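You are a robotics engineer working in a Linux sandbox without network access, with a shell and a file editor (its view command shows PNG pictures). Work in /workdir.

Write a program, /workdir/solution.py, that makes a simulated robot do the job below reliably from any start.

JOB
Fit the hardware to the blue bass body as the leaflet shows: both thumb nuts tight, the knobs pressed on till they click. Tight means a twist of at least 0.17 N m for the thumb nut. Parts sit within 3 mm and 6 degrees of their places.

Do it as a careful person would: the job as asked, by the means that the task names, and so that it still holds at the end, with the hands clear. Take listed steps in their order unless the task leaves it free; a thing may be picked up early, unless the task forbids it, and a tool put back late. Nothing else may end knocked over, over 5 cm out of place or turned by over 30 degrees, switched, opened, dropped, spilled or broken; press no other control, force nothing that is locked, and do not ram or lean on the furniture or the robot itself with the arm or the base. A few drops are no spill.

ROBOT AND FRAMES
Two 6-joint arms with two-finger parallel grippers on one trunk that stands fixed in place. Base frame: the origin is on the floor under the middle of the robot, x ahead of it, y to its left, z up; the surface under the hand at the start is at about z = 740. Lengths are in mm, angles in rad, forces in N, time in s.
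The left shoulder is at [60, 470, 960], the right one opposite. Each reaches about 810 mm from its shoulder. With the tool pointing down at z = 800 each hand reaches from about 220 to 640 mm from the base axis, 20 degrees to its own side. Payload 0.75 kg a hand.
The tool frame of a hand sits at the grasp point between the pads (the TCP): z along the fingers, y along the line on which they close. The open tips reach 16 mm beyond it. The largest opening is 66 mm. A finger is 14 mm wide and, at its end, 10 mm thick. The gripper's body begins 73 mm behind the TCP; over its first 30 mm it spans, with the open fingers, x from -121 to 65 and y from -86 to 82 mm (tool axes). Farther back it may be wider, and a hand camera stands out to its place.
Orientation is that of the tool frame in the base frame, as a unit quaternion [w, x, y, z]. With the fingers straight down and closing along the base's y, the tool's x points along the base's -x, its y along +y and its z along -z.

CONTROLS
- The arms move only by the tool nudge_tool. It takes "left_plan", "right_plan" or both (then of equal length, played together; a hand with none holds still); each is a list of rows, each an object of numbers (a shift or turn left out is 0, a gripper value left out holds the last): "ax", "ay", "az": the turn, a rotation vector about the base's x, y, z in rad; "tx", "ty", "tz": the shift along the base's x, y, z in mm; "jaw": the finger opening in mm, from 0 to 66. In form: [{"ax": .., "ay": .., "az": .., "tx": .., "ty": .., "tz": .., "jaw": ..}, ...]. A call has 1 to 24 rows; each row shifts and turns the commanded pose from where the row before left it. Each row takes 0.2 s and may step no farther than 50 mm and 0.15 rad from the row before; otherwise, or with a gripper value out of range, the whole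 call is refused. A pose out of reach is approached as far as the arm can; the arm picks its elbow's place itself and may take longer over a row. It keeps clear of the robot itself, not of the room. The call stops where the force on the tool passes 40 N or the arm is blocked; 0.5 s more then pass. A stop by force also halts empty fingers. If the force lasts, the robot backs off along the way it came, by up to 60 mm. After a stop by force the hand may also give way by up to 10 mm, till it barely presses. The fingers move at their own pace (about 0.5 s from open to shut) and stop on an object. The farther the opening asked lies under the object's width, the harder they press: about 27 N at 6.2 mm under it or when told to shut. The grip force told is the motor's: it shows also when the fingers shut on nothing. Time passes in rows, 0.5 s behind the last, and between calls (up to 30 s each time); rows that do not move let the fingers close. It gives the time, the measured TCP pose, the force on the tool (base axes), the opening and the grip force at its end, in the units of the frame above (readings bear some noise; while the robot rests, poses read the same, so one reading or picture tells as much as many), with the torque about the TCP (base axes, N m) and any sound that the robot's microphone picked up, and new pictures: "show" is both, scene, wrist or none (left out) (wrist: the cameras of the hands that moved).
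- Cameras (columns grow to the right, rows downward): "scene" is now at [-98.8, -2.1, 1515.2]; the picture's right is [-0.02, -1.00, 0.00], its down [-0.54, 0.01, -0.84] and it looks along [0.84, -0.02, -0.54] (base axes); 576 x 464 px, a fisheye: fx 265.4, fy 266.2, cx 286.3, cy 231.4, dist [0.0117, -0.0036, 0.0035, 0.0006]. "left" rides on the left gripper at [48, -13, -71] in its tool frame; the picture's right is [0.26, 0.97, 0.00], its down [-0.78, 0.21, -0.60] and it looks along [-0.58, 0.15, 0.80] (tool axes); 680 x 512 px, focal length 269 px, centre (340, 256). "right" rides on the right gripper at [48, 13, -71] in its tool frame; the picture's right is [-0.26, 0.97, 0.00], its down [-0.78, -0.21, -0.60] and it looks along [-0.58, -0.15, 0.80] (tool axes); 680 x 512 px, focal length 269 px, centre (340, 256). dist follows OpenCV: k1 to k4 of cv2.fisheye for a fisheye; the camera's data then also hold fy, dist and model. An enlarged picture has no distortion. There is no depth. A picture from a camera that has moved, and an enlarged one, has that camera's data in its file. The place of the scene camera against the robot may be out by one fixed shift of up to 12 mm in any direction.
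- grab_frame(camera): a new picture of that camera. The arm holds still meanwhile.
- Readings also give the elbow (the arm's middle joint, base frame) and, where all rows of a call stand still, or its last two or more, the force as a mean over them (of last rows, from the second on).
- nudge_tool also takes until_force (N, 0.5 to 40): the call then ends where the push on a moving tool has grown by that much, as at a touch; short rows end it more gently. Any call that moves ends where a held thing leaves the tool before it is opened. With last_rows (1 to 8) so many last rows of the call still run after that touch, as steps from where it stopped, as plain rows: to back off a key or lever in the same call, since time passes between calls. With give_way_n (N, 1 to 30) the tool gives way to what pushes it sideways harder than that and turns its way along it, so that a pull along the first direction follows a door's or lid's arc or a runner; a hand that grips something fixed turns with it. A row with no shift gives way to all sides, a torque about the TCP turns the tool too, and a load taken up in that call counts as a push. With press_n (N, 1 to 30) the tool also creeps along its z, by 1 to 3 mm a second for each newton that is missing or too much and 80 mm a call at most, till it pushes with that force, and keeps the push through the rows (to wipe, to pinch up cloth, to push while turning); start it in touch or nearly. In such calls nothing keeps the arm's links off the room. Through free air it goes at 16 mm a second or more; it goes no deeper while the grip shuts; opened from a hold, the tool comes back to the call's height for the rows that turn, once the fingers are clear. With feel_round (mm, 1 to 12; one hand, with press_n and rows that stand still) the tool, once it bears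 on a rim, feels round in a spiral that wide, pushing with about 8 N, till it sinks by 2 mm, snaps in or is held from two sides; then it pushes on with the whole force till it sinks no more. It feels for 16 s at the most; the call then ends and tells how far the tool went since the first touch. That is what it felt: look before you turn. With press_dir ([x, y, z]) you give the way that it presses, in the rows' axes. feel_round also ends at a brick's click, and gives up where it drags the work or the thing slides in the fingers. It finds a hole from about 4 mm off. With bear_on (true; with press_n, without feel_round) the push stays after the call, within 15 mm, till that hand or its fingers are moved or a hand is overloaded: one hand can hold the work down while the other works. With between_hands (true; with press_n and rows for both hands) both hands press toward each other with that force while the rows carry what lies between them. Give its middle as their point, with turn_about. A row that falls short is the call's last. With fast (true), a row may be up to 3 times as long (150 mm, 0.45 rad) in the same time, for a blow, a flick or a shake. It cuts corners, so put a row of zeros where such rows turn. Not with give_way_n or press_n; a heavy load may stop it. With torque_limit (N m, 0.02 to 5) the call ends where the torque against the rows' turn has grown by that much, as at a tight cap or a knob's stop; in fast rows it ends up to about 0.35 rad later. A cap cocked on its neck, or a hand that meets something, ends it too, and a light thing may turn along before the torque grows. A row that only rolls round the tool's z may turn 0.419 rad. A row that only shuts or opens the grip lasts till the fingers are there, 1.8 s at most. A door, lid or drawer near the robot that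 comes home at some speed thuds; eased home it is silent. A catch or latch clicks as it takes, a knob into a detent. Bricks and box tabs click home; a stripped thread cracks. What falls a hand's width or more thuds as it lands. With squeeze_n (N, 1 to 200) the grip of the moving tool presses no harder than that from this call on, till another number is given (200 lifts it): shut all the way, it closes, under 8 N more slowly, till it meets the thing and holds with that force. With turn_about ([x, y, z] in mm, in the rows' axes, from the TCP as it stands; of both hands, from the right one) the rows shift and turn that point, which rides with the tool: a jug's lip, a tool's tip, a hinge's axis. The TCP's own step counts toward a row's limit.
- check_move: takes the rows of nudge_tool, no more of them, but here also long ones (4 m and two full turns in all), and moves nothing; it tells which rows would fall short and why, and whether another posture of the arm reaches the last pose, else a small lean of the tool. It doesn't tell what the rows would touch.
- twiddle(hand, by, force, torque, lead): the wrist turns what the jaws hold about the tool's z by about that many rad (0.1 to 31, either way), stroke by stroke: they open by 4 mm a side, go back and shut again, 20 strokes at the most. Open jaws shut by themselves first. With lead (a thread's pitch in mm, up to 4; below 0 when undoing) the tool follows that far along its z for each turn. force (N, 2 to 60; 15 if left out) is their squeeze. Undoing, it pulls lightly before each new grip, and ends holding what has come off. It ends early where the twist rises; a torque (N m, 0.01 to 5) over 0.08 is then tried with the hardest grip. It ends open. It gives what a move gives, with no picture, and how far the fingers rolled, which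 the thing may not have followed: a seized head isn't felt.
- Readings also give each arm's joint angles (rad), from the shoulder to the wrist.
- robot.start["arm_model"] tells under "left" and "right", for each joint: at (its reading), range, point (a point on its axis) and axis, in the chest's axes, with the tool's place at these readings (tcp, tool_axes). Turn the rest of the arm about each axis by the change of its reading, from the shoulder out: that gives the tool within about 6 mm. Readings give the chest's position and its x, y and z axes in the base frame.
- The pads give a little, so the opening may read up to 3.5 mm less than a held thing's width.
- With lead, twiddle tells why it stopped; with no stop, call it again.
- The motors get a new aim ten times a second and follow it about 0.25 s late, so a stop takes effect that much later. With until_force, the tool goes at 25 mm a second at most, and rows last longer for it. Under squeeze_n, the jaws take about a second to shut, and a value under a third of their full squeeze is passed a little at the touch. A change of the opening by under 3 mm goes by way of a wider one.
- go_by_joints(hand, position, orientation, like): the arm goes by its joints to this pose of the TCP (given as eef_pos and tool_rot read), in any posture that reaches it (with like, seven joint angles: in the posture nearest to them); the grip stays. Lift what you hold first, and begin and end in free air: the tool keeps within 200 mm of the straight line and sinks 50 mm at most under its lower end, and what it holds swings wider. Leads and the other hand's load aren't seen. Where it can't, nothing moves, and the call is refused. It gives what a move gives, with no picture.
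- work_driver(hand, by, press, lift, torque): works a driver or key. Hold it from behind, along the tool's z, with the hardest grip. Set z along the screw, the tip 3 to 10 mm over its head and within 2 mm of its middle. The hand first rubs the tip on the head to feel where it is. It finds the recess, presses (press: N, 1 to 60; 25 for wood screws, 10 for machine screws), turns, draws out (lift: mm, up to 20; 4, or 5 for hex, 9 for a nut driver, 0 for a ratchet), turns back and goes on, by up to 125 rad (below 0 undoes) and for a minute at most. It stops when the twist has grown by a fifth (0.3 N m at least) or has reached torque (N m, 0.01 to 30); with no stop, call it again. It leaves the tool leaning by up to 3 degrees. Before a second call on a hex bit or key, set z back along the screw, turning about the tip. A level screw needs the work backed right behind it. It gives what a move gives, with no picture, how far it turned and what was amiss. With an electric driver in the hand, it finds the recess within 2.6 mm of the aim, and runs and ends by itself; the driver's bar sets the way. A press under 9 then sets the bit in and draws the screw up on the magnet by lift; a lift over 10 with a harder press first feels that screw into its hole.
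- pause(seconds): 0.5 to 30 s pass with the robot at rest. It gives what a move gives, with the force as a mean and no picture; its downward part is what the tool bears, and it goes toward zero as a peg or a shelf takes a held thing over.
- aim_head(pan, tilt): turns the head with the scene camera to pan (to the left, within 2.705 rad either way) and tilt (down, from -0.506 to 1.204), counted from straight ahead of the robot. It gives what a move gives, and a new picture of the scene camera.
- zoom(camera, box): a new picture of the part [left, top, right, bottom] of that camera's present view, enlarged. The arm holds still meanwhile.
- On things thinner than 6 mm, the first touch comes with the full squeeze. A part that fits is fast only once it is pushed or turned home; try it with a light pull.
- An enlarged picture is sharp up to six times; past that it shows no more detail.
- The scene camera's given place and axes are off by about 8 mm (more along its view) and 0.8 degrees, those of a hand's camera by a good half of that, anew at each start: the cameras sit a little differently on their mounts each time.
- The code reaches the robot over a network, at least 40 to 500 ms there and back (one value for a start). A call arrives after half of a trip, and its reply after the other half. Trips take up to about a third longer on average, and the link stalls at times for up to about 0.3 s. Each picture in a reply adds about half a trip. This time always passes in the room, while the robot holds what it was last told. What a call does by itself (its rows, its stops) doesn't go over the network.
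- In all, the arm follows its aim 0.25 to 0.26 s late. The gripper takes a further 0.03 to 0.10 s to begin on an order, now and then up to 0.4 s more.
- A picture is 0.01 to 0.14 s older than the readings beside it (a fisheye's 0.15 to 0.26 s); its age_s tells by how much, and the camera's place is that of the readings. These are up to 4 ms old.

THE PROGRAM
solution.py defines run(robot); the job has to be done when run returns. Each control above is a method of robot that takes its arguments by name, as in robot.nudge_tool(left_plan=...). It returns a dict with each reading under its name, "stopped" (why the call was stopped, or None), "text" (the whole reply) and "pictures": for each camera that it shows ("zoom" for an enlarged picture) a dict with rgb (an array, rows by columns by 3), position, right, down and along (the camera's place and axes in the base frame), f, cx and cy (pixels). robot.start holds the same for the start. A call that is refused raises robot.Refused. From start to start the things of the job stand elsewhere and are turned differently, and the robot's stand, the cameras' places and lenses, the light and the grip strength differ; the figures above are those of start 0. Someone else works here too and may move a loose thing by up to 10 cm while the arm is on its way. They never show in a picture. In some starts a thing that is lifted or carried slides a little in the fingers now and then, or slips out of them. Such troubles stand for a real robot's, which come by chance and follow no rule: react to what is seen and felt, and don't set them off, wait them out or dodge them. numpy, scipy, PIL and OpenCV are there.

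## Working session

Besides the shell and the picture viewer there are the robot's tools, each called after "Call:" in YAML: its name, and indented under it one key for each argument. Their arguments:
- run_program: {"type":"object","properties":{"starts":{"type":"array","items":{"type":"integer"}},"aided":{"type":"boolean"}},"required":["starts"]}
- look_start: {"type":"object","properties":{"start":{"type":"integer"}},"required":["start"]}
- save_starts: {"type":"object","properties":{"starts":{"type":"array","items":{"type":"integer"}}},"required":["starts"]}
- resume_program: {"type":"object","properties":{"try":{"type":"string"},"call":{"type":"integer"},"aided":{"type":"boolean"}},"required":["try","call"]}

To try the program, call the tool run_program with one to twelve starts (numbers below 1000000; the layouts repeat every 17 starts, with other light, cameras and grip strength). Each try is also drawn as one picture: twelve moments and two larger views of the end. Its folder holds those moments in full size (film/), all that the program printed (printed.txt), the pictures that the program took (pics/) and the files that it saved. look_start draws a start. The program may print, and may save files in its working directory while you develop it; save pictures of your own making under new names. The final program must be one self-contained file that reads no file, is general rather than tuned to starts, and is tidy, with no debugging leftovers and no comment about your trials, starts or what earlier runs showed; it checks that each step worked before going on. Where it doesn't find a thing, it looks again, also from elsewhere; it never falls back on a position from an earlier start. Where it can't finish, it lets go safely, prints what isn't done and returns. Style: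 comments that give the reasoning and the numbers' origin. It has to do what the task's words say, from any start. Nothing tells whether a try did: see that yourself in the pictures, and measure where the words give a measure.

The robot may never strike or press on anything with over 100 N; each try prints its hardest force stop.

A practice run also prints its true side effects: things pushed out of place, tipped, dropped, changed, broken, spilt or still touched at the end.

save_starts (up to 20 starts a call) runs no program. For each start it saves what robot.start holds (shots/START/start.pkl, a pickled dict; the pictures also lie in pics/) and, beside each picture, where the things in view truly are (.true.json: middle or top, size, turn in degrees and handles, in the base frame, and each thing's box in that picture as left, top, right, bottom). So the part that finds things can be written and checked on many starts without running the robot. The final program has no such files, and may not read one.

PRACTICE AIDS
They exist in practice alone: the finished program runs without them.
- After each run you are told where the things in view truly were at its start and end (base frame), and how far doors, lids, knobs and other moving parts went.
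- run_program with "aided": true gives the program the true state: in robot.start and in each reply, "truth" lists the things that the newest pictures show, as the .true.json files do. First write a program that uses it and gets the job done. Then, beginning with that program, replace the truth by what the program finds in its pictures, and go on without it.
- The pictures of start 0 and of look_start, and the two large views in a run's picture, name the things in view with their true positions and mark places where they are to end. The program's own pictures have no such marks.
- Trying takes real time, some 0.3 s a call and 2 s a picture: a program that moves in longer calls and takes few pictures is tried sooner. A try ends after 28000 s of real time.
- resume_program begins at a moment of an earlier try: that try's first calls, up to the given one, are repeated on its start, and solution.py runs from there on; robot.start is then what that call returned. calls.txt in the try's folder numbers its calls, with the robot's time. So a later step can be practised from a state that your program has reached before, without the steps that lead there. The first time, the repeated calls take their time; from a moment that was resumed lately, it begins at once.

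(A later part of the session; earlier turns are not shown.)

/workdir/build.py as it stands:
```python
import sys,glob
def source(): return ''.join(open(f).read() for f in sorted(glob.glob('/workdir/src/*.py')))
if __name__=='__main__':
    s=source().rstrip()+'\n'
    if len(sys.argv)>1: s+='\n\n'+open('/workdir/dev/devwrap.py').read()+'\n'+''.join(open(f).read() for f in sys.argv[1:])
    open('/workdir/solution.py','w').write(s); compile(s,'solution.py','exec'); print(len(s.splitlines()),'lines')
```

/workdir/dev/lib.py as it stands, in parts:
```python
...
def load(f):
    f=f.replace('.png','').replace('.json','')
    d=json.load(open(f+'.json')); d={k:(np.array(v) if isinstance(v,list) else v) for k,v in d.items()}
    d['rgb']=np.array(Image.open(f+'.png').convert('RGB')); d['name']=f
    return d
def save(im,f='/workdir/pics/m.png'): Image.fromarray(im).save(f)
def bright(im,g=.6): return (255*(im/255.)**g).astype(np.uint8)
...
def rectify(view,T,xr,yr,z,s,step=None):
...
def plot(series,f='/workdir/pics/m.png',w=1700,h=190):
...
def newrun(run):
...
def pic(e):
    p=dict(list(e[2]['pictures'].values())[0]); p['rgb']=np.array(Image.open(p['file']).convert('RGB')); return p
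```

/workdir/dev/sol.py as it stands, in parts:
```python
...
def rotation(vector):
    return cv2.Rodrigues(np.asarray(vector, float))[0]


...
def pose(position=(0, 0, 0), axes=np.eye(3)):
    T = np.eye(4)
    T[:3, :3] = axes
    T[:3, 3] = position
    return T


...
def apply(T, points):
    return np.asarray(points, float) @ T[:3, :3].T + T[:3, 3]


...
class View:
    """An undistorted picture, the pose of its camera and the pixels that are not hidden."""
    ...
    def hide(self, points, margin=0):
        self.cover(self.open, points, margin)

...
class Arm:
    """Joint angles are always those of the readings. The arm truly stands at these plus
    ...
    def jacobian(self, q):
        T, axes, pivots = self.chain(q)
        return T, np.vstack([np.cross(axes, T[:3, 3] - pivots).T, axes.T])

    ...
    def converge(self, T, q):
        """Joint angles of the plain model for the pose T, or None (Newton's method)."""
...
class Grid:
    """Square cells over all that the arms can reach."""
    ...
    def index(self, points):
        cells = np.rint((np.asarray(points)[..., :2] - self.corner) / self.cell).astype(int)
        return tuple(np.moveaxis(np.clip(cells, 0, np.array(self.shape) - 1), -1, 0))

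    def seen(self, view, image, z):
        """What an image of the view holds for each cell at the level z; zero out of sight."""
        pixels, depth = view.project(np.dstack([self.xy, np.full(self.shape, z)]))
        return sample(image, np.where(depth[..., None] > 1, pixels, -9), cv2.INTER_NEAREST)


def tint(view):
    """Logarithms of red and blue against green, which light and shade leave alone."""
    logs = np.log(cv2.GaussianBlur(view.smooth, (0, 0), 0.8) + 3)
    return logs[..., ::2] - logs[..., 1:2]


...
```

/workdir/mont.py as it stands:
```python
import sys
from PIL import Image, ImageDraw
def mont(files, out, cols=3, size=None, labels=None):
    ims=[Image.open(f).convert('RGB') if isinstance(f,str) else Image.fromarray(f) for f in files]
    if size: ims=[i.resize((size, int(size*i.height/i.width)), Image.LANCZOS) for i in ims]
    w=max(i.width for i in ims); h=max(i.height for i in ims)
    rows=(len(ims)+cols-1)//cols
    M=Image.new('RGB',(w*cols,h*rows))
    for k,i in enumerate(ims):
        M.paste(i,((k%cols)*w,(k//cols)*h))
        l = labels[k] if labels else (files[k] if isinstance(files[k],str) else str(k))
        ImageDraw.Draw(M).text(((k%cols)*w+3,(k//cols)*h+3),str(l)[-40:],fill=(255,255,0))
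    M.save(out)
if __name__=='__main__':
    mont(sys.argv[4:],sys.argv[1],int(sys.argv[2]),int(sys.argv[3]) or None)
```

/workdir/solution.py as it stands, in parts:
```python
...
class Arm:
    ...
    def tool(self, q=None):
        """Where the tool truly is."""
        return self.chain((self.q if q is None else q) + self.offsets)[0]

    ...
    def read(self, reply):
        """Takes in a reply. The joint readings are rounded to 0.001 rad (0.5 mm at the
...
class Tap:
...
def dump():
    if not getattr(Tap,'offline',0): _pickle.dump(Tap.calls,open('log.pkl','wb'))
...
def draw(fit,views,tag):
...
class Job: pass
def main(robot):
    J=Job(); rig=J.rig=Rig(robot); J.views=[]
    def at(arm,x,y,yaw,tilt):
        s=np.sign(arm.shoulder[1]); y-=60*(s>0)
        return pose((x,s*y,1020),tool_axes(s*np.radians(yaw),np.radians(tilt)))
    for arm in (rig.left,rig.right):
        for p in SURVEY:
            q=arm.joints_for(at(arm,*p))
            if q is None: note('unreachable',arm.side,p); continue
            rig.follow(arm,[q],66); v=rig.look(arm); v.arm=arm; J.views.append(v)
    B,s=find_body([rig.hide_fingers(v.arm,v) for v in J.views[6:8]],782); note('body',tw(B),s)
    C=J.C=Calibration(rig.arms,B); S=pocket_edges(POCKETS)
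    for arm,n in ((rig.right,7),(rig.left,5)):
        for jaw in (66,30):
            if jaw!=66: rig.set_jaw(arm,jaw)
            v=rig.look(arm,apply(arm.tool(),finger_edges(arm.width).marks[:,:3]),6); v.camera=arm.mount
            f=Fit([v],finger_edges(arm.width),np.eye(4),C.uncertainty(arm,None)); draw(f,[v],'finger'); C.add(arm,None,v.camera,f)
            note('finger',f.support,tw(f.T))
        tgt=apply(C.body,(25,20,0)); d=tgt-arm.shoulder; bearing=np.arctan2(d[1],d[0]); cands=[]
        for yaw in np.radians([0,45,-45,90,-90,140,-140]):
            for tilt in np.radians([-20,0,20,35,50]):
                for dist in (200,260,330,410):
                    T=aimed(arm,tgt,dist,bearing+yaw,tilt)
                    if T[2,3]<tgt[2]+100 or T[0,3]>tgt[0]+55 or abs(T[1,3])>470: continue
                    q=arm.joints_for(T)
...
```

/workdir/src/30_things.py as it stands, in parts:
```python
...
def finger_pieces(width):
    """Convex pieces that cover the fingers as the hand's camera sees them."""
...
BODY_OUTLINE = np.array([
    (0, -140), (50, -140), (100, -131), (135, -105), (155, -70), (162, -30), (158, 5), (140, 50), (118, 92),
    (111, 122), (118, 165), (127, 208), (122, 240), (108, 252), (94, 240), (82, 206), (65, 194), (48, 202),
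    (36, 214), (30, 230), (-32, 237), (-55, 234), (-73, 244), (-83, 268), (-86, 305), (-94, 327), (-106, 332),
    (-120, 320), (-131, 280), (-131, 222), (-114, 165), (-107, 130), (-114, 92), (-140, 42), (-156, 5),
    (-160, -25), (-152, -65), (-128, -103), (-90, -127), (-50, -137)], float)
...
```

```bash
cd /workdir; for s in 0 2 13 14; do grep -v '^ \|^Trace\|^Value\|^$' runs/012_start$s/notes.txt | cut -c1-200; done; ls runs/012_start0/pics | tr '\n' ' ' | sed 's/[0-9a-z_]*.json//g'
```

```text
[2] unreachable left (490, 170, 0, -5)
[13] unreachable right (490, 170, 0, -5)
[22] body [ 437.03 -298.87  782.      0.      0.     -3.  ] 0.38
[23] finger 0.99 [-4.89 -0.9   2.08  0.16  1.24 -0.21]
[25] finger 0.91 [-0.26 -0.05  0.42 -0.01  0.17 -0.17]
[25] cands 30
[27] body 200 [0. 0.] 1.0 335 [-3.26 -8.55 -0.52  2.52  0.63 -0.76]
[29] body 260 [-45.  50.] 1.0 361 [ 5.31 -8.11  3.47  1.01 -1.39 -0.03]
[32] body 200 [-140.  -20.] 1.0 307 [-0.36 -0.83 -0.71  0.29 -0.41 -0.06]
[34] body 200 [-140.   35.] 1.0 362 [ 0.09 -0.9  -0.36  0.39 -0.15  0.02]
[37] body 200 [45. 35.] 1.0 328 [-0.61  0.42 -0.26  0.   -0.07 -0.26]
[39] body 200 [ 45. -20.] 1.0 303 [ 0.36 -0.   -0.44 -0.03 -0.22  0.17]
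[41] body 200 [140. -20.] 1.0 244 [ 0.19  0.06 -0.27  0.06 -0.33  0.11]
[41] offsets [ 0.7   0.11 -0.02 -3.   -0.47 -1.55] [-1.37 -3.08 -5.67 -0.25  0.39  0.37] [ 439.22 -318.87  782.29] [3.02 7.48 0.51 0.01 0.01 1.13]
[44] finger 0.93 [-0.79  4.06  6.84  0.08  1.19  0.12]
[46] finger 0.76 [ 0.01 -0.16  0.14 -0.47 -0.59 -0.19]
[46] cands 2
[48] body 410 [ 0. 35.] 1.0 362 [-0.39  4.3  -2.38  0.27 -0.86 -0.49]
[50] body 260 [ 0. 50.] 1.0 346 [-1.62 -1.25 -0.23 -0.09  0.16 -0.29]
[50] Traceback (most recent call last):
[50] real 103 s
[2] unreachable left (490, 170, 0, -5)
[13] unreachable right (490, 170, 0, -5)
[22] body [ 430. -203.  782.    0.    0.    0.] 0.15
[23] finger 0.8 [ 6.7   3.16 -8.02 -0.44  0.68 -0.09]
[25] finger 0.89 [ 0.08  0.01 -0.12  0.24 -0.23 -0.04]
[25] cands 27
[27] body 200 [0. 0.] 1.0 320 [  2.99 -11.99   1.46   1.01   1.5   -1.36]
[29] body 260 [-45.  50.] 0.99 357 [ 1.15 -4.41  0.65 -0.03  0.01 -0.39]
[32] body 200 [45. 35.] 1.0 338 [-1.04  0.23 -0.64  0.14 -0.04 -0.14]
[35] body 200 [-140.   20.] 1.0 275 [-0.61 -0.44  0.68  0.09  0.41  0.  ]
[38] body 200 [140. -20.] 1.0 216 [-0.45  0.06 -0.22  0.27  0.15  0.13]
[41] body 200 [-45. -20.] 1.0 301 [ 0.19 -0.21  0.24  0.04  0.2   0.03]
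[44] body 200 [90. 35.] 1.0 270 [-0.11 -0.09  0.15  0.22  0.13 -0.02]
[44] offsets [ 1.02  0.09 -0.26 -2.05 -0.86 -0.18] [-1.49  1.01 10.72 -0.05  0.04  0.06] [ 439.11 -214.04  783.99] [4.82 7.27 0.53 0.01 0.01 1.1 ]
[46] finger 0.85 [ 2.25 -1.01  3.12  0.37  1.15  0.43]
[48] finger 0.85 [-0.02 -0.03  0.12  0.04 -0.15  0.13]
[48] cands 2
[50] body 260 [ 0. 35.] 1.0 345 [ 1.13 -0.49 -2.85 -1.05  2.04  3.41]
[52] body 330 [45. 50.] 0.99 358 [ 7.92  4.08  9.96 -0.78 -1.6   1.11]
[52] Traceback (most recent call last):
[52] real 112 s
[2] unreachable left (490, 170, 0, -5)
[13] unreachable right (490, 170, 0, -5)
[22] body [ 498. -271.  782.    0.    0.    0.] 0.38
[23] finger 0.85 [-0.09 -1.2   1.53  0.07  0.81 -0.73]
[25] finger 0.88 [ 0.06 -0.03  0.2   0.13 -0.44 -0.24]
[25] cands 25
[27] body 200 [0. 0.] 1.0 311 [-5.65 10.97 -2.1   0.31 -2.91 -1.78]
[29] body 260 [-45.  50.] 1.0 327 [ 5.54 -3.48  4.12 -0.07 -1.39 -0.33]
[32] body 200 [45. 35.] 1.0 357 [ 0.18 -0.37  0.47  0.18  0.01 -0.23]
[35] body 200 [-140.  -20.] 1.0 311 [ 0.72 -0.32  0.37  0.11  0.05  0.04]
[38] body 200 [ 90. -20.] 1.0 287 [ 0.32 -0.74 -0.24  0.13 -0.14  0.1 ]
[40] body 200 [90. 35.] 1.0 316 [-0.25  0.73  0.1   0.18  0.07 -0.05]
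[43] body 200 [-90.  35.] 1.0 285 [ 0.59 -0.25  0.1  -0.05  0.01  0.01]
[43] offsets [-0.68 -0.19  0.52  0.84  1.62 -2.08] [ 1.47  1.4  -1.71  0.27 -0.4   0.61] [ 481.41 -268.    782.  ] [3.9  7.94 0.51 0.01 0.01 1.09]
[45] finger 0.87 [-5.34  3.56  1.79  0.19  0.51  0.06]
[47] finger 0.89 [-0.15  0.04  0.33  0.23 -0.01  0.34]
[47] cands 2
[49] body 410 [ 0. 35.] 1.0 362 [ 2.78 -6.09 14.45 -3.7   2.55  2.6 ]
[51] body 260 [ 0. 50.] 1.0 361 [-3.16 -1.36 -0.63 -0.12  0.22 -0.35]
[51] Traceback (most recent call last):
[51] real 115 s
[2] unreachable left (490, 170, 0, -5)
[13] unreachable right (490, 170, 0, -5)
[22] body [ 482. -311.  782.    0.    0.    0.] 0.49
[23] finger 0.93 [ 1.95 -2.35 -3.74 -0.19  1.13 -0.1 ]
[25] finger 0.96 [ 0.12  0.02 -0.05  0.1  -0.28 -0.2 ]
[25] cands 29
[27] body 200 [0. 0.] 1.0 324 [ 5.33 -1.91  0.26  0.96  0.04  0.04]
[29] body 260 [-45.  50.] 1.0 358 [ 3.22 -1.57  4.8  -0.39 -0.78 -1.04]
[32] body 200 [45. 35.] 1.0 360 [-1.73  1.25 -1.18  0.08 -0.06 -0.07]
[34] body 200 [ 45. -20.] 1.0 324 [ 0.25 -0.15 -0.31  0.31  0.03  0.07]
[37] body 200 [-140.  -20.] 1.0 307 [-0.73 -0.06 -0.26  0.1   0.23  0.09]
[39] body 200 [-90.  35.] 1.0 278 [-0.31 -0.17  0.31  0.19  0.3  -0.03]
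[42] body 200 [90. 35.] 1.0 298 [-0.34 -0.06 -0.22  0.16  0.16  0.02]
[42] offsets [ 0.37 -0.15  0.76 -0.93 -0.85  0.61] [ 2.79 -1.7   3.61 -0.37 -0.01  0.19] [ 486.28 -314.72  779.89] [2.97 8.15 0.52 0.01 0.01 1.1 ]
[44] finger 0.84 [-3.67  0.76  1.32  0.19  0.19  0.1 ]
[46] finger 0.66 [-0.15 -0.09  0.3  -0.03 -0.41  0.08]
[46] cands 1
[48] body 330 [ 0. 50.] 1.0 362 [ 6.72 12.58 -7.31  0.53  2.55  0.87]
[48] Traceback (most recent call last):
[48] real 108 s
 000_left.png  000_right.png  000_scene.png  002_left.png  005_left.png  007_left.png  011_left.png  014_left.png  016_right.png  018_right.png  021_right.png  025_right.png  027_right.png  029_zoom.png  031_zoom.png  034_zoom.png  037_zoom.png  041_zoom.png  044_zoom.png  048_zoom.png  051_zoom.png  053_zoom.png  057_zoom.png  059_zoom.png  062_zoom.png  064_zoom.png 
```

```bash
cd /workdir; cat >> dev/lib.py <<'E'
class Replay:
    "serves the logged replies of a run in their order"
    class Refused(Exception): pass
    def __init__(s,run,first=0):
        s.L=newrun(run); s.k=first; s.start=s.L[0][2]
    def __getattr__(s,name):
        if name.startswith('__'): raise AttributeError(name)
        def f(**kw):
            s.k+=1; n,_,r=s.L[s.k]; assert n==name,(s.k,n,name); r=dict(r)
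            r['pictures']={c:pic(s.L[s.k]) for c in r['pictures']}; return r
        return f
def module(src,out='/tmp/off'):
    os.makedirs(out,exist_ok=True); os.chdir(out)
    import types; m=types.ModuleType('m'); sys.modules['m']=m; exec(compile(src,'m.py','exec'),m.__dict__); m.Tap.offline=1; return m
E
cat > dev/t14.py <<'E'
from lib import *
out={}
for s in (0,2,6,9,13,14):
    run='012_start%d'%s
    m=module(open(f'/workdir/runs/{run}/solution.py').read().replace('J=Job();','global J; J=Job();').replace('draw(f,[v],','(f,[v],'))
    try: m.main(m.Tap(Replay(run)))
    except ValueError: pass
    J=m.J
    out[s]=(J.C.body,[(v.arm.side,dict(rgb=v.rgb,f=v.f,cx=v.centre[0],cy=v.centre[1]),v.arm.tool(v.q),v.arm.mount) for v in J.views])
pickle.dump(out,open('/workdir/dev/survey.pkl','wb'))
E
cd dev; rm -f views4.pkl views4b.pkl; python3 t14.py; cd ..; python3 mont.py pics/m.png 4 476 $(ls runs/012_start2/pics/*_{left,right}.png | grep -v 000_) $(ls runs/012_start0/pics/*_right.png | grep -v 000_ | tail -2)
```

```text
(no output)
```

View /workdir/pics/m.png

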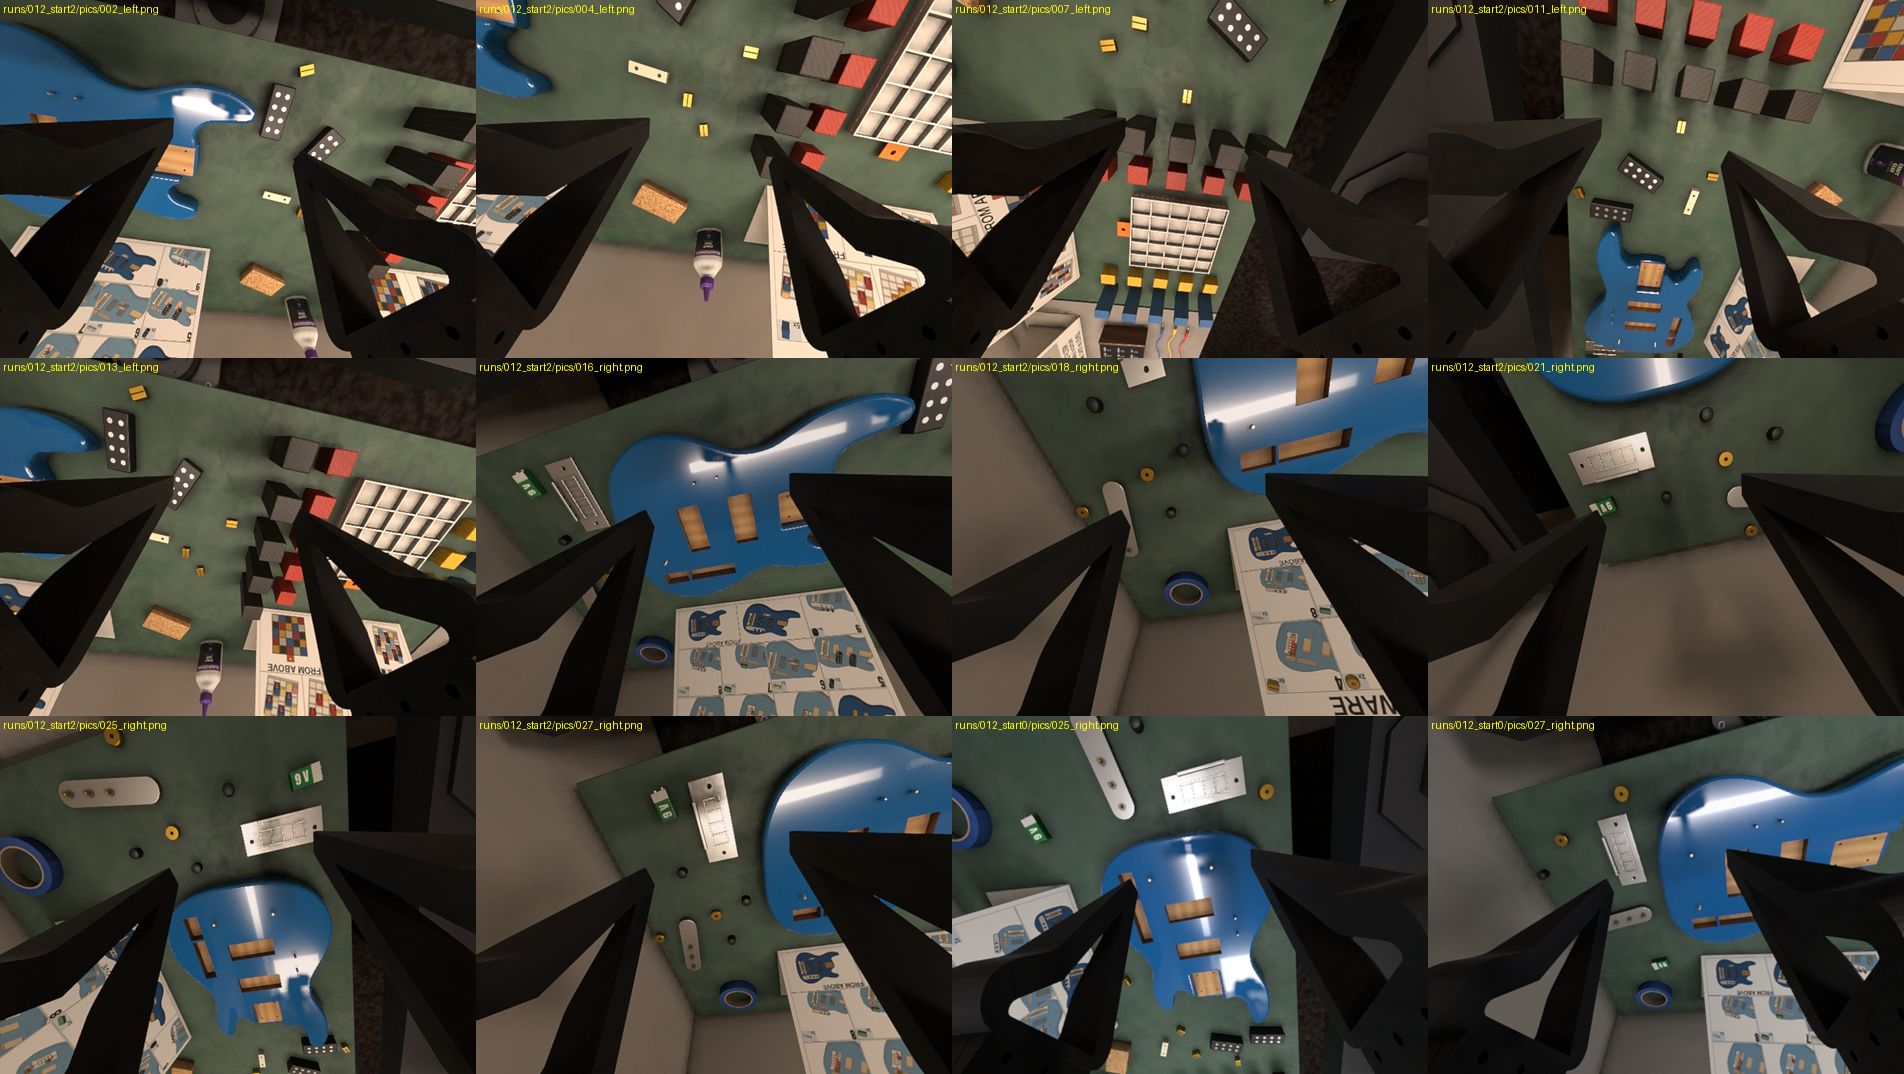

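```bash
cd /workdir/dev; cat > t15.py <<'E'
from lib import *
D=pickle.load(open('survey.pkl','rb'))
def views(s):
    B,L=D[s]; out=[]
    for side,p,T,M in L:
        v=View(p,T@M); v.side=side
        for piece in finger_pieces(66): v.hide(apply(T,piece),3)
        out.append(v)
    return B,out
if __name__=='__main__':
  ims=[]
  for s in D:
    B,V=views(s)
    row=[]
    for v in (V[1],V[8]):
        t=tint(v); g=Grid(4.); 
        inside=np.ones(g.shape,np.uint8); cv2.fillPoly(inside,[np.stack(g.index(apply(B,np.c_[BODY_OUTLINE,0*BODY_OUTLINE[:,0]]))[::-1],1).astype(np.int32)],0)
        d=ndimage.distance_transform_edt(inside)*4; ringm=(d>20)&(d<120)&(g.seen(v,v.open,740)>0)
        m=np.median(g.seen(v,t,740)[ringm],0); print(s,v.side,m,np.median(g.seen(v,v.smooth,740)[ringm],0))
        e=t-m; im=np.clip(np.dstack([128+400*e[...,0],128+0*e[...,0],128+400*e[...,1]]),0,255).astype(np.uint8)
        row+= [bright(v.rgb),im]
    ims.append(np.hstack(row))
  save(cv2.resize(np.vstack(ims[:4]),None,fx=.7,fy=.7,interpolation=cv2.INTER_AREA))
E
python3 t15.py
```

```text
0 left [-0.11 -0.2 ] [68.12 76.37 62.2 ]
0 right [-0.17 -0.12] [70.35 85.51 75.05]
2 left [-0.08 -0.25] [89.18 96.55 74.06]
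2 right [-0.07 -0.23] [71.01 78.31 62.38]
6 left [-0.15 -0.2 ] [77.51 90.21 73.2 ]
6 right [-0.11 -0.18] [78.79 90.75 75.84]
9 left [-0.09 -0.23] [82.33 90.69 71.31]
9 right [-0.2  -0.14] [ 83.34 104.82  90.83]
13 left [-0.16 -0.21] [ 85.46 100.86  81.37]
13 right [-0.13 -0.17] [80.92 95.08 79.48]
14 left [-0.12 -0.24] [70.27 79.67 62.22]
14 right [-0.11 -0.15] [71.02 82.14 70.16]
```

View /workdir/pics/m.png

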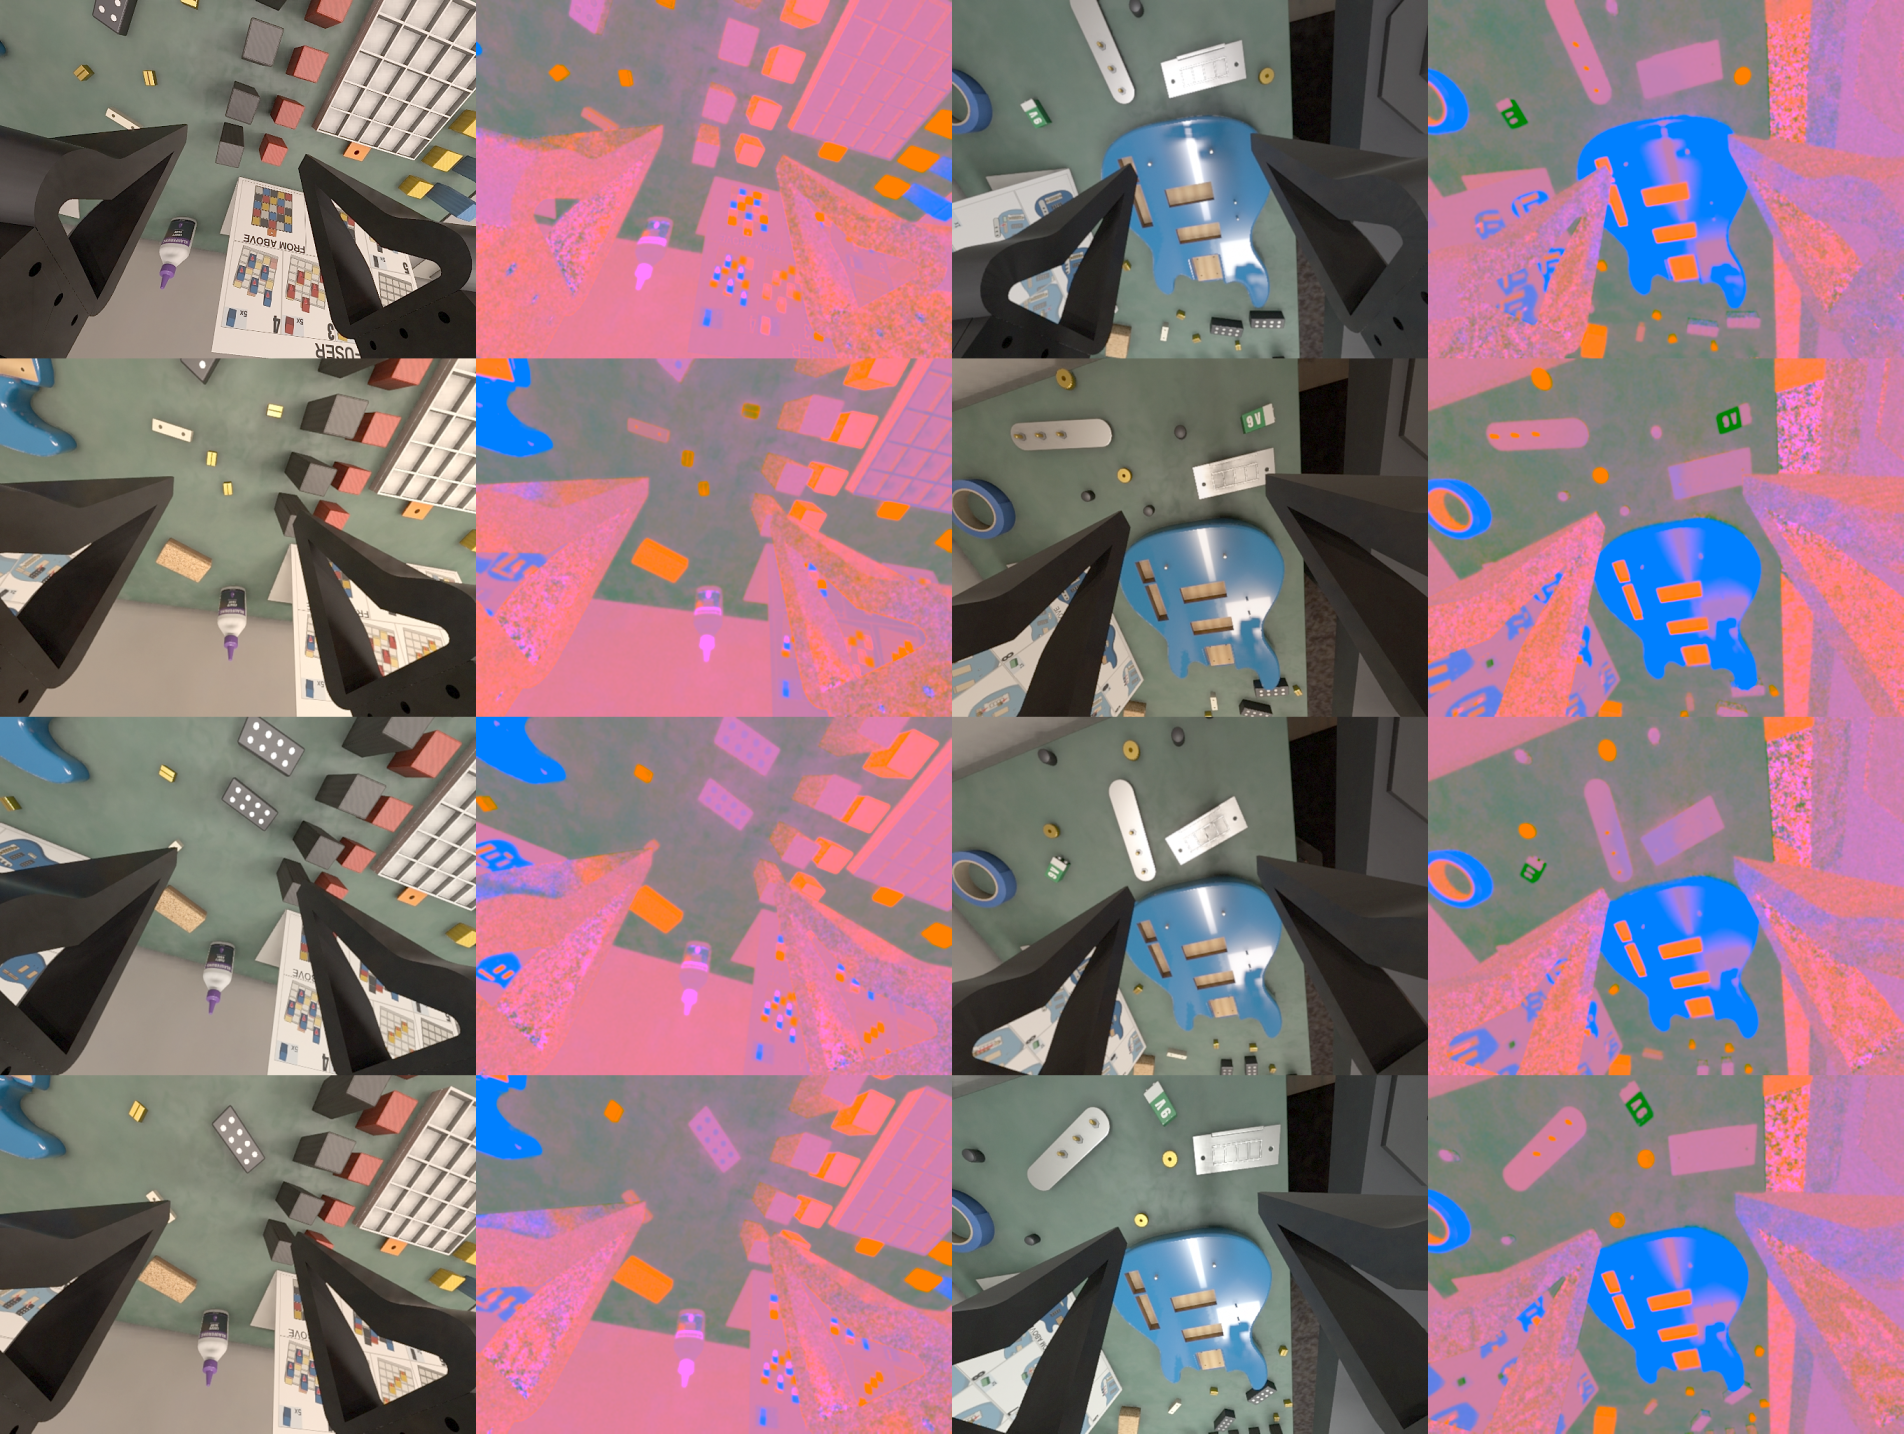

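```bash
cd /workdir/dev; cat > t16.py <<'E'
from t15 import *
import time
def bench_mask(v,ref):
    t=tint(v)-ref[0]; level=v.smooth.mean(2)/ref[1]
    g=t.mean(2); m=(g<.085)&(g>-.12)&(abs(t[...,0]-t[...,1])<.15)&(level>.33)&(level<1.8)&(v.open>0)
    return cv2.morphologyEx(m.astype(np.uint8),cv2.MORPH_OPEN,np.ones((5,5),np.uint8))
def reference(V,B):
    g=Grid(4.); inside=np.ones(g.shape,np.uint8); cv2.fillPoly(inside,[np.stack(g.index(apply(B,np.c_[BODY_OUTLINE,0*BODY_OUTLINE[:,0]]))[::-1],1).astype(np.int32)],0)
    d=ndimage.distance_transform_edt(inside)*4; c=[]
    for v in V: c.append(g.seen(v,v.smooth,740)[(d>20)&(d<120)&(g.seen(v,v.open,740)>0)])
    c=np.vstack(c); l=np.log(c+3); return np.median(l[:,::2]-l[:,1:2],0),np.median(c.mean(1))
if __name__=='__main__':
  ims=[]
  for s in D:
    B,V=views(s); t0=time.time(); g=Grid(2.); z0=B[2,3]-42
    ref={side:reference([v for v in V if v.side==side],B) for side in('left','right')}
    M=[bench_mask(v,ref[v.side]) for v in V]
    levels=[0,7,14,22,32,45,60,80,110,150,200]
    free=np.array([sum(g.seen(v,m,z0+z) for v,m in zip(V,M)) for z in levels])
    H=np.full(g.shape,400.)
    for z,f in list(zip(levels,free))[::-1]: H[f>0]=z
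    im=cv2.applyColorMap(np.clip(np.sqrt(H)*14,0,255).astype(np.uint8),cv2.COLORMAP_TURBO)[...,::-1].copy(); im[H==0]=0
    im[(H==0)&(free[2]==0)]=(255,255,255)
    print(s,time.time()-t0); ims.append(im[::-1,::-1])
  save(np.vstack([np.hstack(ims[k:k+2]) for k in (0,2,4)]))
E
python3 t16.py
```

```text
0 6.688697576522827
2 5.30778431892395
6 5.858119964599609
9 6.393463373184204
13 5.724904775619507
14 5.4064695835113525
```

View /workdir/pics/m.png

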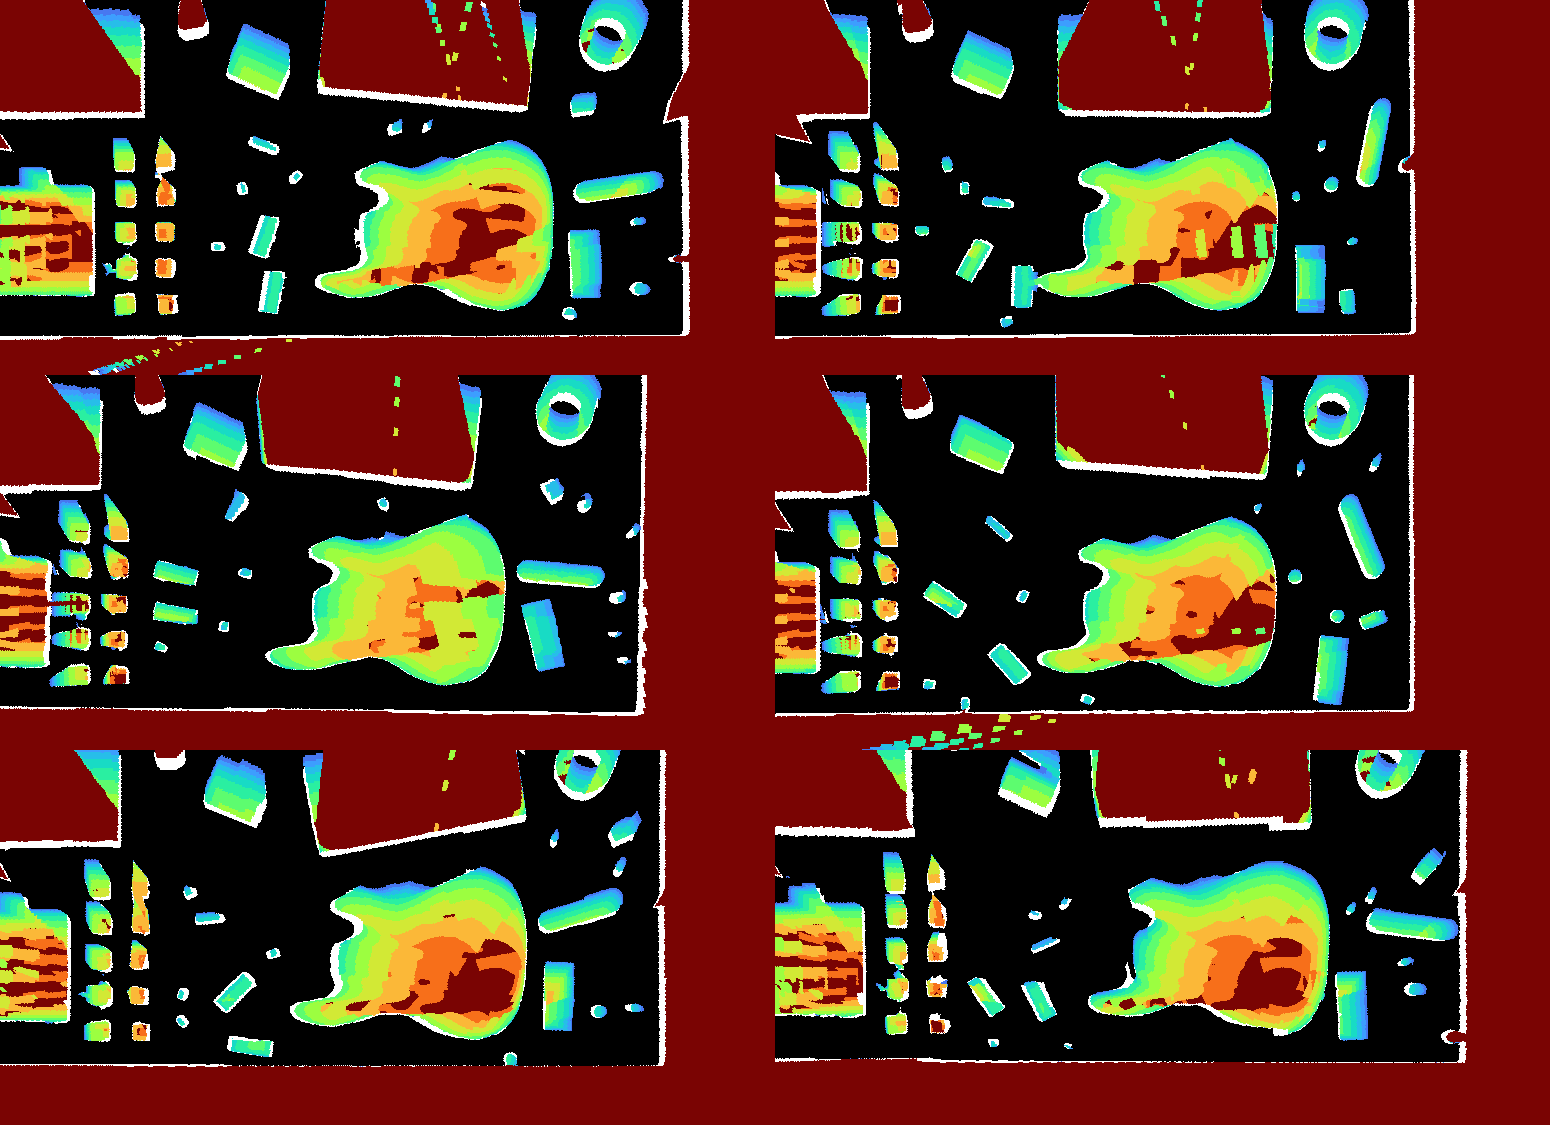

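```bash
cd /workdir/dev; cat > t17.py <<'E'
from t15 import *
B,V=views(2)
ims=[]
for v in (V[8],V[9],V[5]):
    ims.append(bright(rectify(v,np.eye(4),(-100,700),(-1000,-400),0,.7,100),.5))
row2=[bright(rectify(v,np.eye(4),(200,700),(-700,-400),741,1.12,50),.5) for v in (V[8],V[6],V[7])]
save(np.vstack([np.hstack(ims),np.hstack(row2)[:,:1680]]))
L=newrun('010_start2')
for k,e in enumerate(L):
    if e[2].get('stopped'): print(k,e[0],e[2]['stopped'],e[2]['right_eef_pos'],e[2]['right_tool_rot'],e[2]['right_ft_force'])
E
python3 t17.py
```

```text
58 nudge_tool stopped in row 3 (right hand): the arm was blocked; the commanded pose is now the measured one [577.9, -559.5, 861.1] [-0.006, -0.039, 0.999, 0.03] [0.8, -0.4, -6.0]
61 nudge_tool stopped in row 2 (right hand): the arm was blocked; the commanded pose is now the measured one [552.4, -559.1, 771.1] [-0.01, -0.049, 0.998, 0.029] [0.9, -0.4, -1.5]
63 nudge_tool stopped in row 2 (right hand): the arm was blocked (hand on something outside); the commanded pose is now the measured one [544.6, -561.2, 773.1] [-0.007, -0.075, 0.997, 0.019] [-11.0, 2.9, 2.4]
65 nudge_tool stopped in row 3 (right hand): the arm was blocked (hand on something outside); the commanded pose is now the measured one [506.5, -560.1, 762.1] [-0.017, -0.057, 0.998, 0.025] [-9.1, 2.4, 2.4]
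68 nudge_tool stopped in row 4 (right hand): the arm was blocked (hand on something outside); the commanded pose is now the measured one [433.5, -562.2, 775.2] [-0.007, -0.016, 1.0, 0.011] [-6.7, 1.8, 1.4]
71 nudge_tool stopped in row 9 (right hand): the force on the tool passed its limit at 44 N (the readings are from after the stop); the commanded pose is now the measured one [389.4, -564.3, 756.5] [0.003, 0.029, 1.0, -0.002] [-0.5, 0.7, 6.9]
74 nudge_tool stopped in row 6 (right hand): the force on the tool passed its limit at 52 N (the readings are from after the stop); the commanded pose is now the measured one [365.7, -564.4, 757.0] [-0.041, 0.087, 0.995, 0.005] [-5.7, 2.2, 2.5]
76 nudge_tool stopped in row 6 (right hand): the force on the tool passed its limit at 60 N (the readings are from after the stop); the commanded pose is now the measured one [380.6, -562.3, 756.4] [0.02, -0.012, 1.0, 0.011] [-5.8, 1.4, 1.0]
78 nudge_tool stopped in row 6 (right hand): the force on the tool passed its limit at 59 N (the readings are from after the stop); the commanded pose is now the measured one [356.5, -543.5, 757.3] [-0.008, 0.039, 0.999, 0.026] [-5.7, 1.7, 2.5]
80 nudge_tool stopped in row 4 (right hand): the force on the tool passed its limit at 47 N (the readings are from after the stop); the commanded pose is now the measured one [309.1, -533.0, 773.5] [-0.046, 0.083, 0.995, 0.01] [-0.5, -0.7, 4.0]
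85 nudge_tool stopped in row 3 (right hand): the force on the tool passed its limit at 55 N (the readings are from after the stop); the commanded pose is now the measured one [271.0, -486.9, 757.2] [-0.051, 0.051, 0.997, 0.007] [-5.5, 1.5, 2.2]
88 nudge_tool stopped in row 8 (right hand): the force on the tool passed its limit at 40 N (the readings are from after the stop); the commanded pose is now the measured one [338.9, -578.5, 817.1] [-0.145, 0.181, 0.97, -0.073] [6.6, -0.1, -0.4]
97 nudge_tool stopped in row 13 (right hand): the force on the tool passed its limit at 73 N (the readings are from after the stop); the commanded pose is now the measured one [327.9, -314.4, 801.7] [0.23, 0.018, 0.969, 0.089] [0.4, -0.6, 2.1]
113 nudge_tool stopped in row 8 (right hand): the force on the tool passed its limit at 40 N (the readings are from after the stop); the commanded pose is now the measured one [488.1, -556.5, 1173.3] [0.354, -0.036, 0.934, 0.03] [-5.2, 2.4, -5.3]
116 twiddle the jaws are shut, and hold nothing [370.7, -408.7, 1201.9] [-0.111, -0.025, 0.963, 0.245] [-7.3, 0.8, -7.3]
218 twiddle the jaws are shut, and hold nothing [570.4, -356.3, 933.5] [-0.177, 0.957, 0.226, -0.049] [11.2, 1.3, 1.0]
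```

View /workdir/pics/m.png

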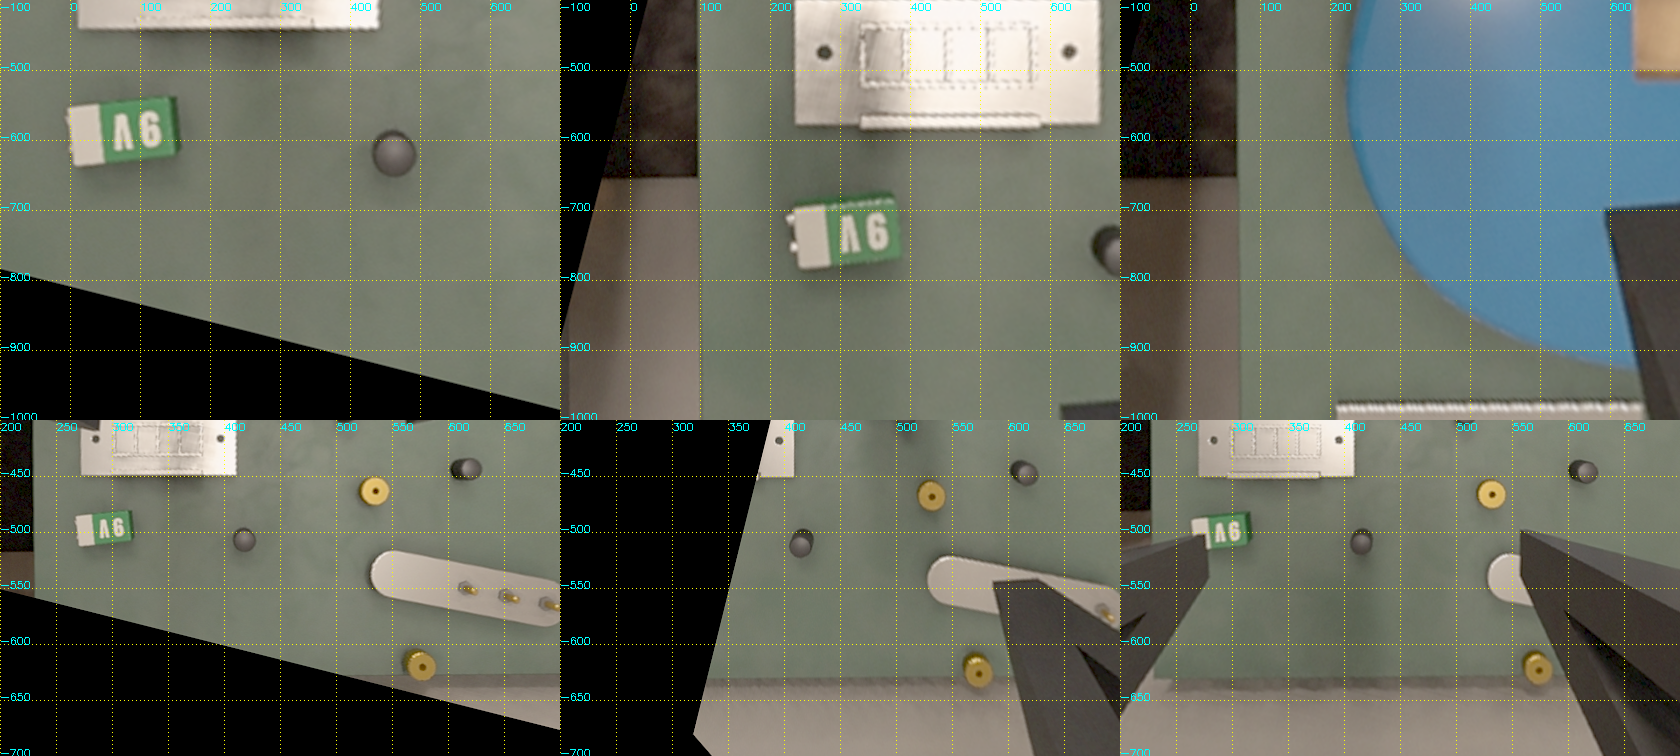

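```bash
cd /workdir/dev; cat > t18.py <<'E'
from lib import *
rows=[]
for run in ['012_start%d'%s for s in (0,2,6,9,13,14)]+['008_start1','008_start2']:
    L=pickle.load(open(f'/workdir/runs/{run}/log.pkl','rb')); st=L[0][2]; a=Arm('right',st); out=[]
    for n,kw,r in L[1:]:
        if n!='nudge_tool' or 'right_plan' not in kw: continue
        if r['stopped'] or len(kw)>1: break
        for row in kw['right_plan']:
            a.command=pose(a.command[:3,3]+[row.get(k,0) for k in('tx','ty','tz')],rotation([row.get(k,0) for k in('ax','ay','az')])@a.command[:3,:3])
        a.read(r); qc=a.converge(a.command,a.q); J=a.jacobian(a.q)[1]; J[:3]/=1000
        tau=-J.T@np.r_[r['right_ft_force'],r['right_wrist_torque']]
        out.append(np.r_[qc-a.q,tau,a.q])
    rows.append(np.array(out))
for j in range(6):
    res=[]
    for R in rows:
        A=np.c_[R[:,j],np.ones(len(R))]; c=np.linalg.lstsq(A,R[:,6+j],rcond=None)[0]; res.append((c[0],np.std(R[:,6+j]-A@c),np.std(R[:,6+j])))
    print(j,np.array(res).T)
R=np.vstack(rows); plot([[R[:,j]*1000, R[:,6+j]*s] for j,s in zip(range(6),(10,10,10,50,50,50))])
E
python3 t18.py
```

```text
0 [[ -8.68 -31.07  -5.91 -28.95  -3.09 -11.67  15.64  10.79]
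 [  0.39   0.56   0.62   0.49   0.65   0.65   0.3    0.31]
 [  0.4    0.59   0.62   0.54   0.65   0.66   0.31   0.32]]
1 [[ -2.75 -15.37 -31.47   8.21   9.38 -20.17  25.13  31.63]
 [  0.53   0.67   0.75   0.73   0.68   0.59   0.85   0.96]
 [  0.53   0.73   0.86   0.74   0.69   0.65   0.94   1.06]]
2 [[105.37  85.99 103.71 -12.81  -9.16  96.22   9.25  31.84]
 [  1.68   2.15   2.1    2.7    2.49   2.34   1.64   1.62]
 [  2.29   2.86   2.98   2.72   2.5    2.92   1.65   1.69]]
3 [[ 4.11  1.5   0.69 -0.85  6.48  0.98  3.34  3.47]
 [ 0.18  0.22  0.22  0.17  0.19  0.26  0.13  0.14]
 [ 0.2   0.22  0.22  0.17  0.22  0.26  0.14  0.14]]
4 [[-41.4  -45.29 -30.02  46.41  56.49  -1.82   1.84   1.48]
 [  1.54   1.8    1.96   1.8    1.57   1.96   1.07   1.02]
 [  1.65   2.05   2.02   2.05   1.86   1.96   1.07   1.02]]
5 [[-1.56  0.17 -0.08  0.72  0.64 -1.08  0.2   0.33]
 [ 0.04  0.03  0.03  0.03  0.03  0.04  0.04  0.04]
 [ 0.05  0.03  0.03  0.03  0.03  0.04  0.04  0.04]]
```

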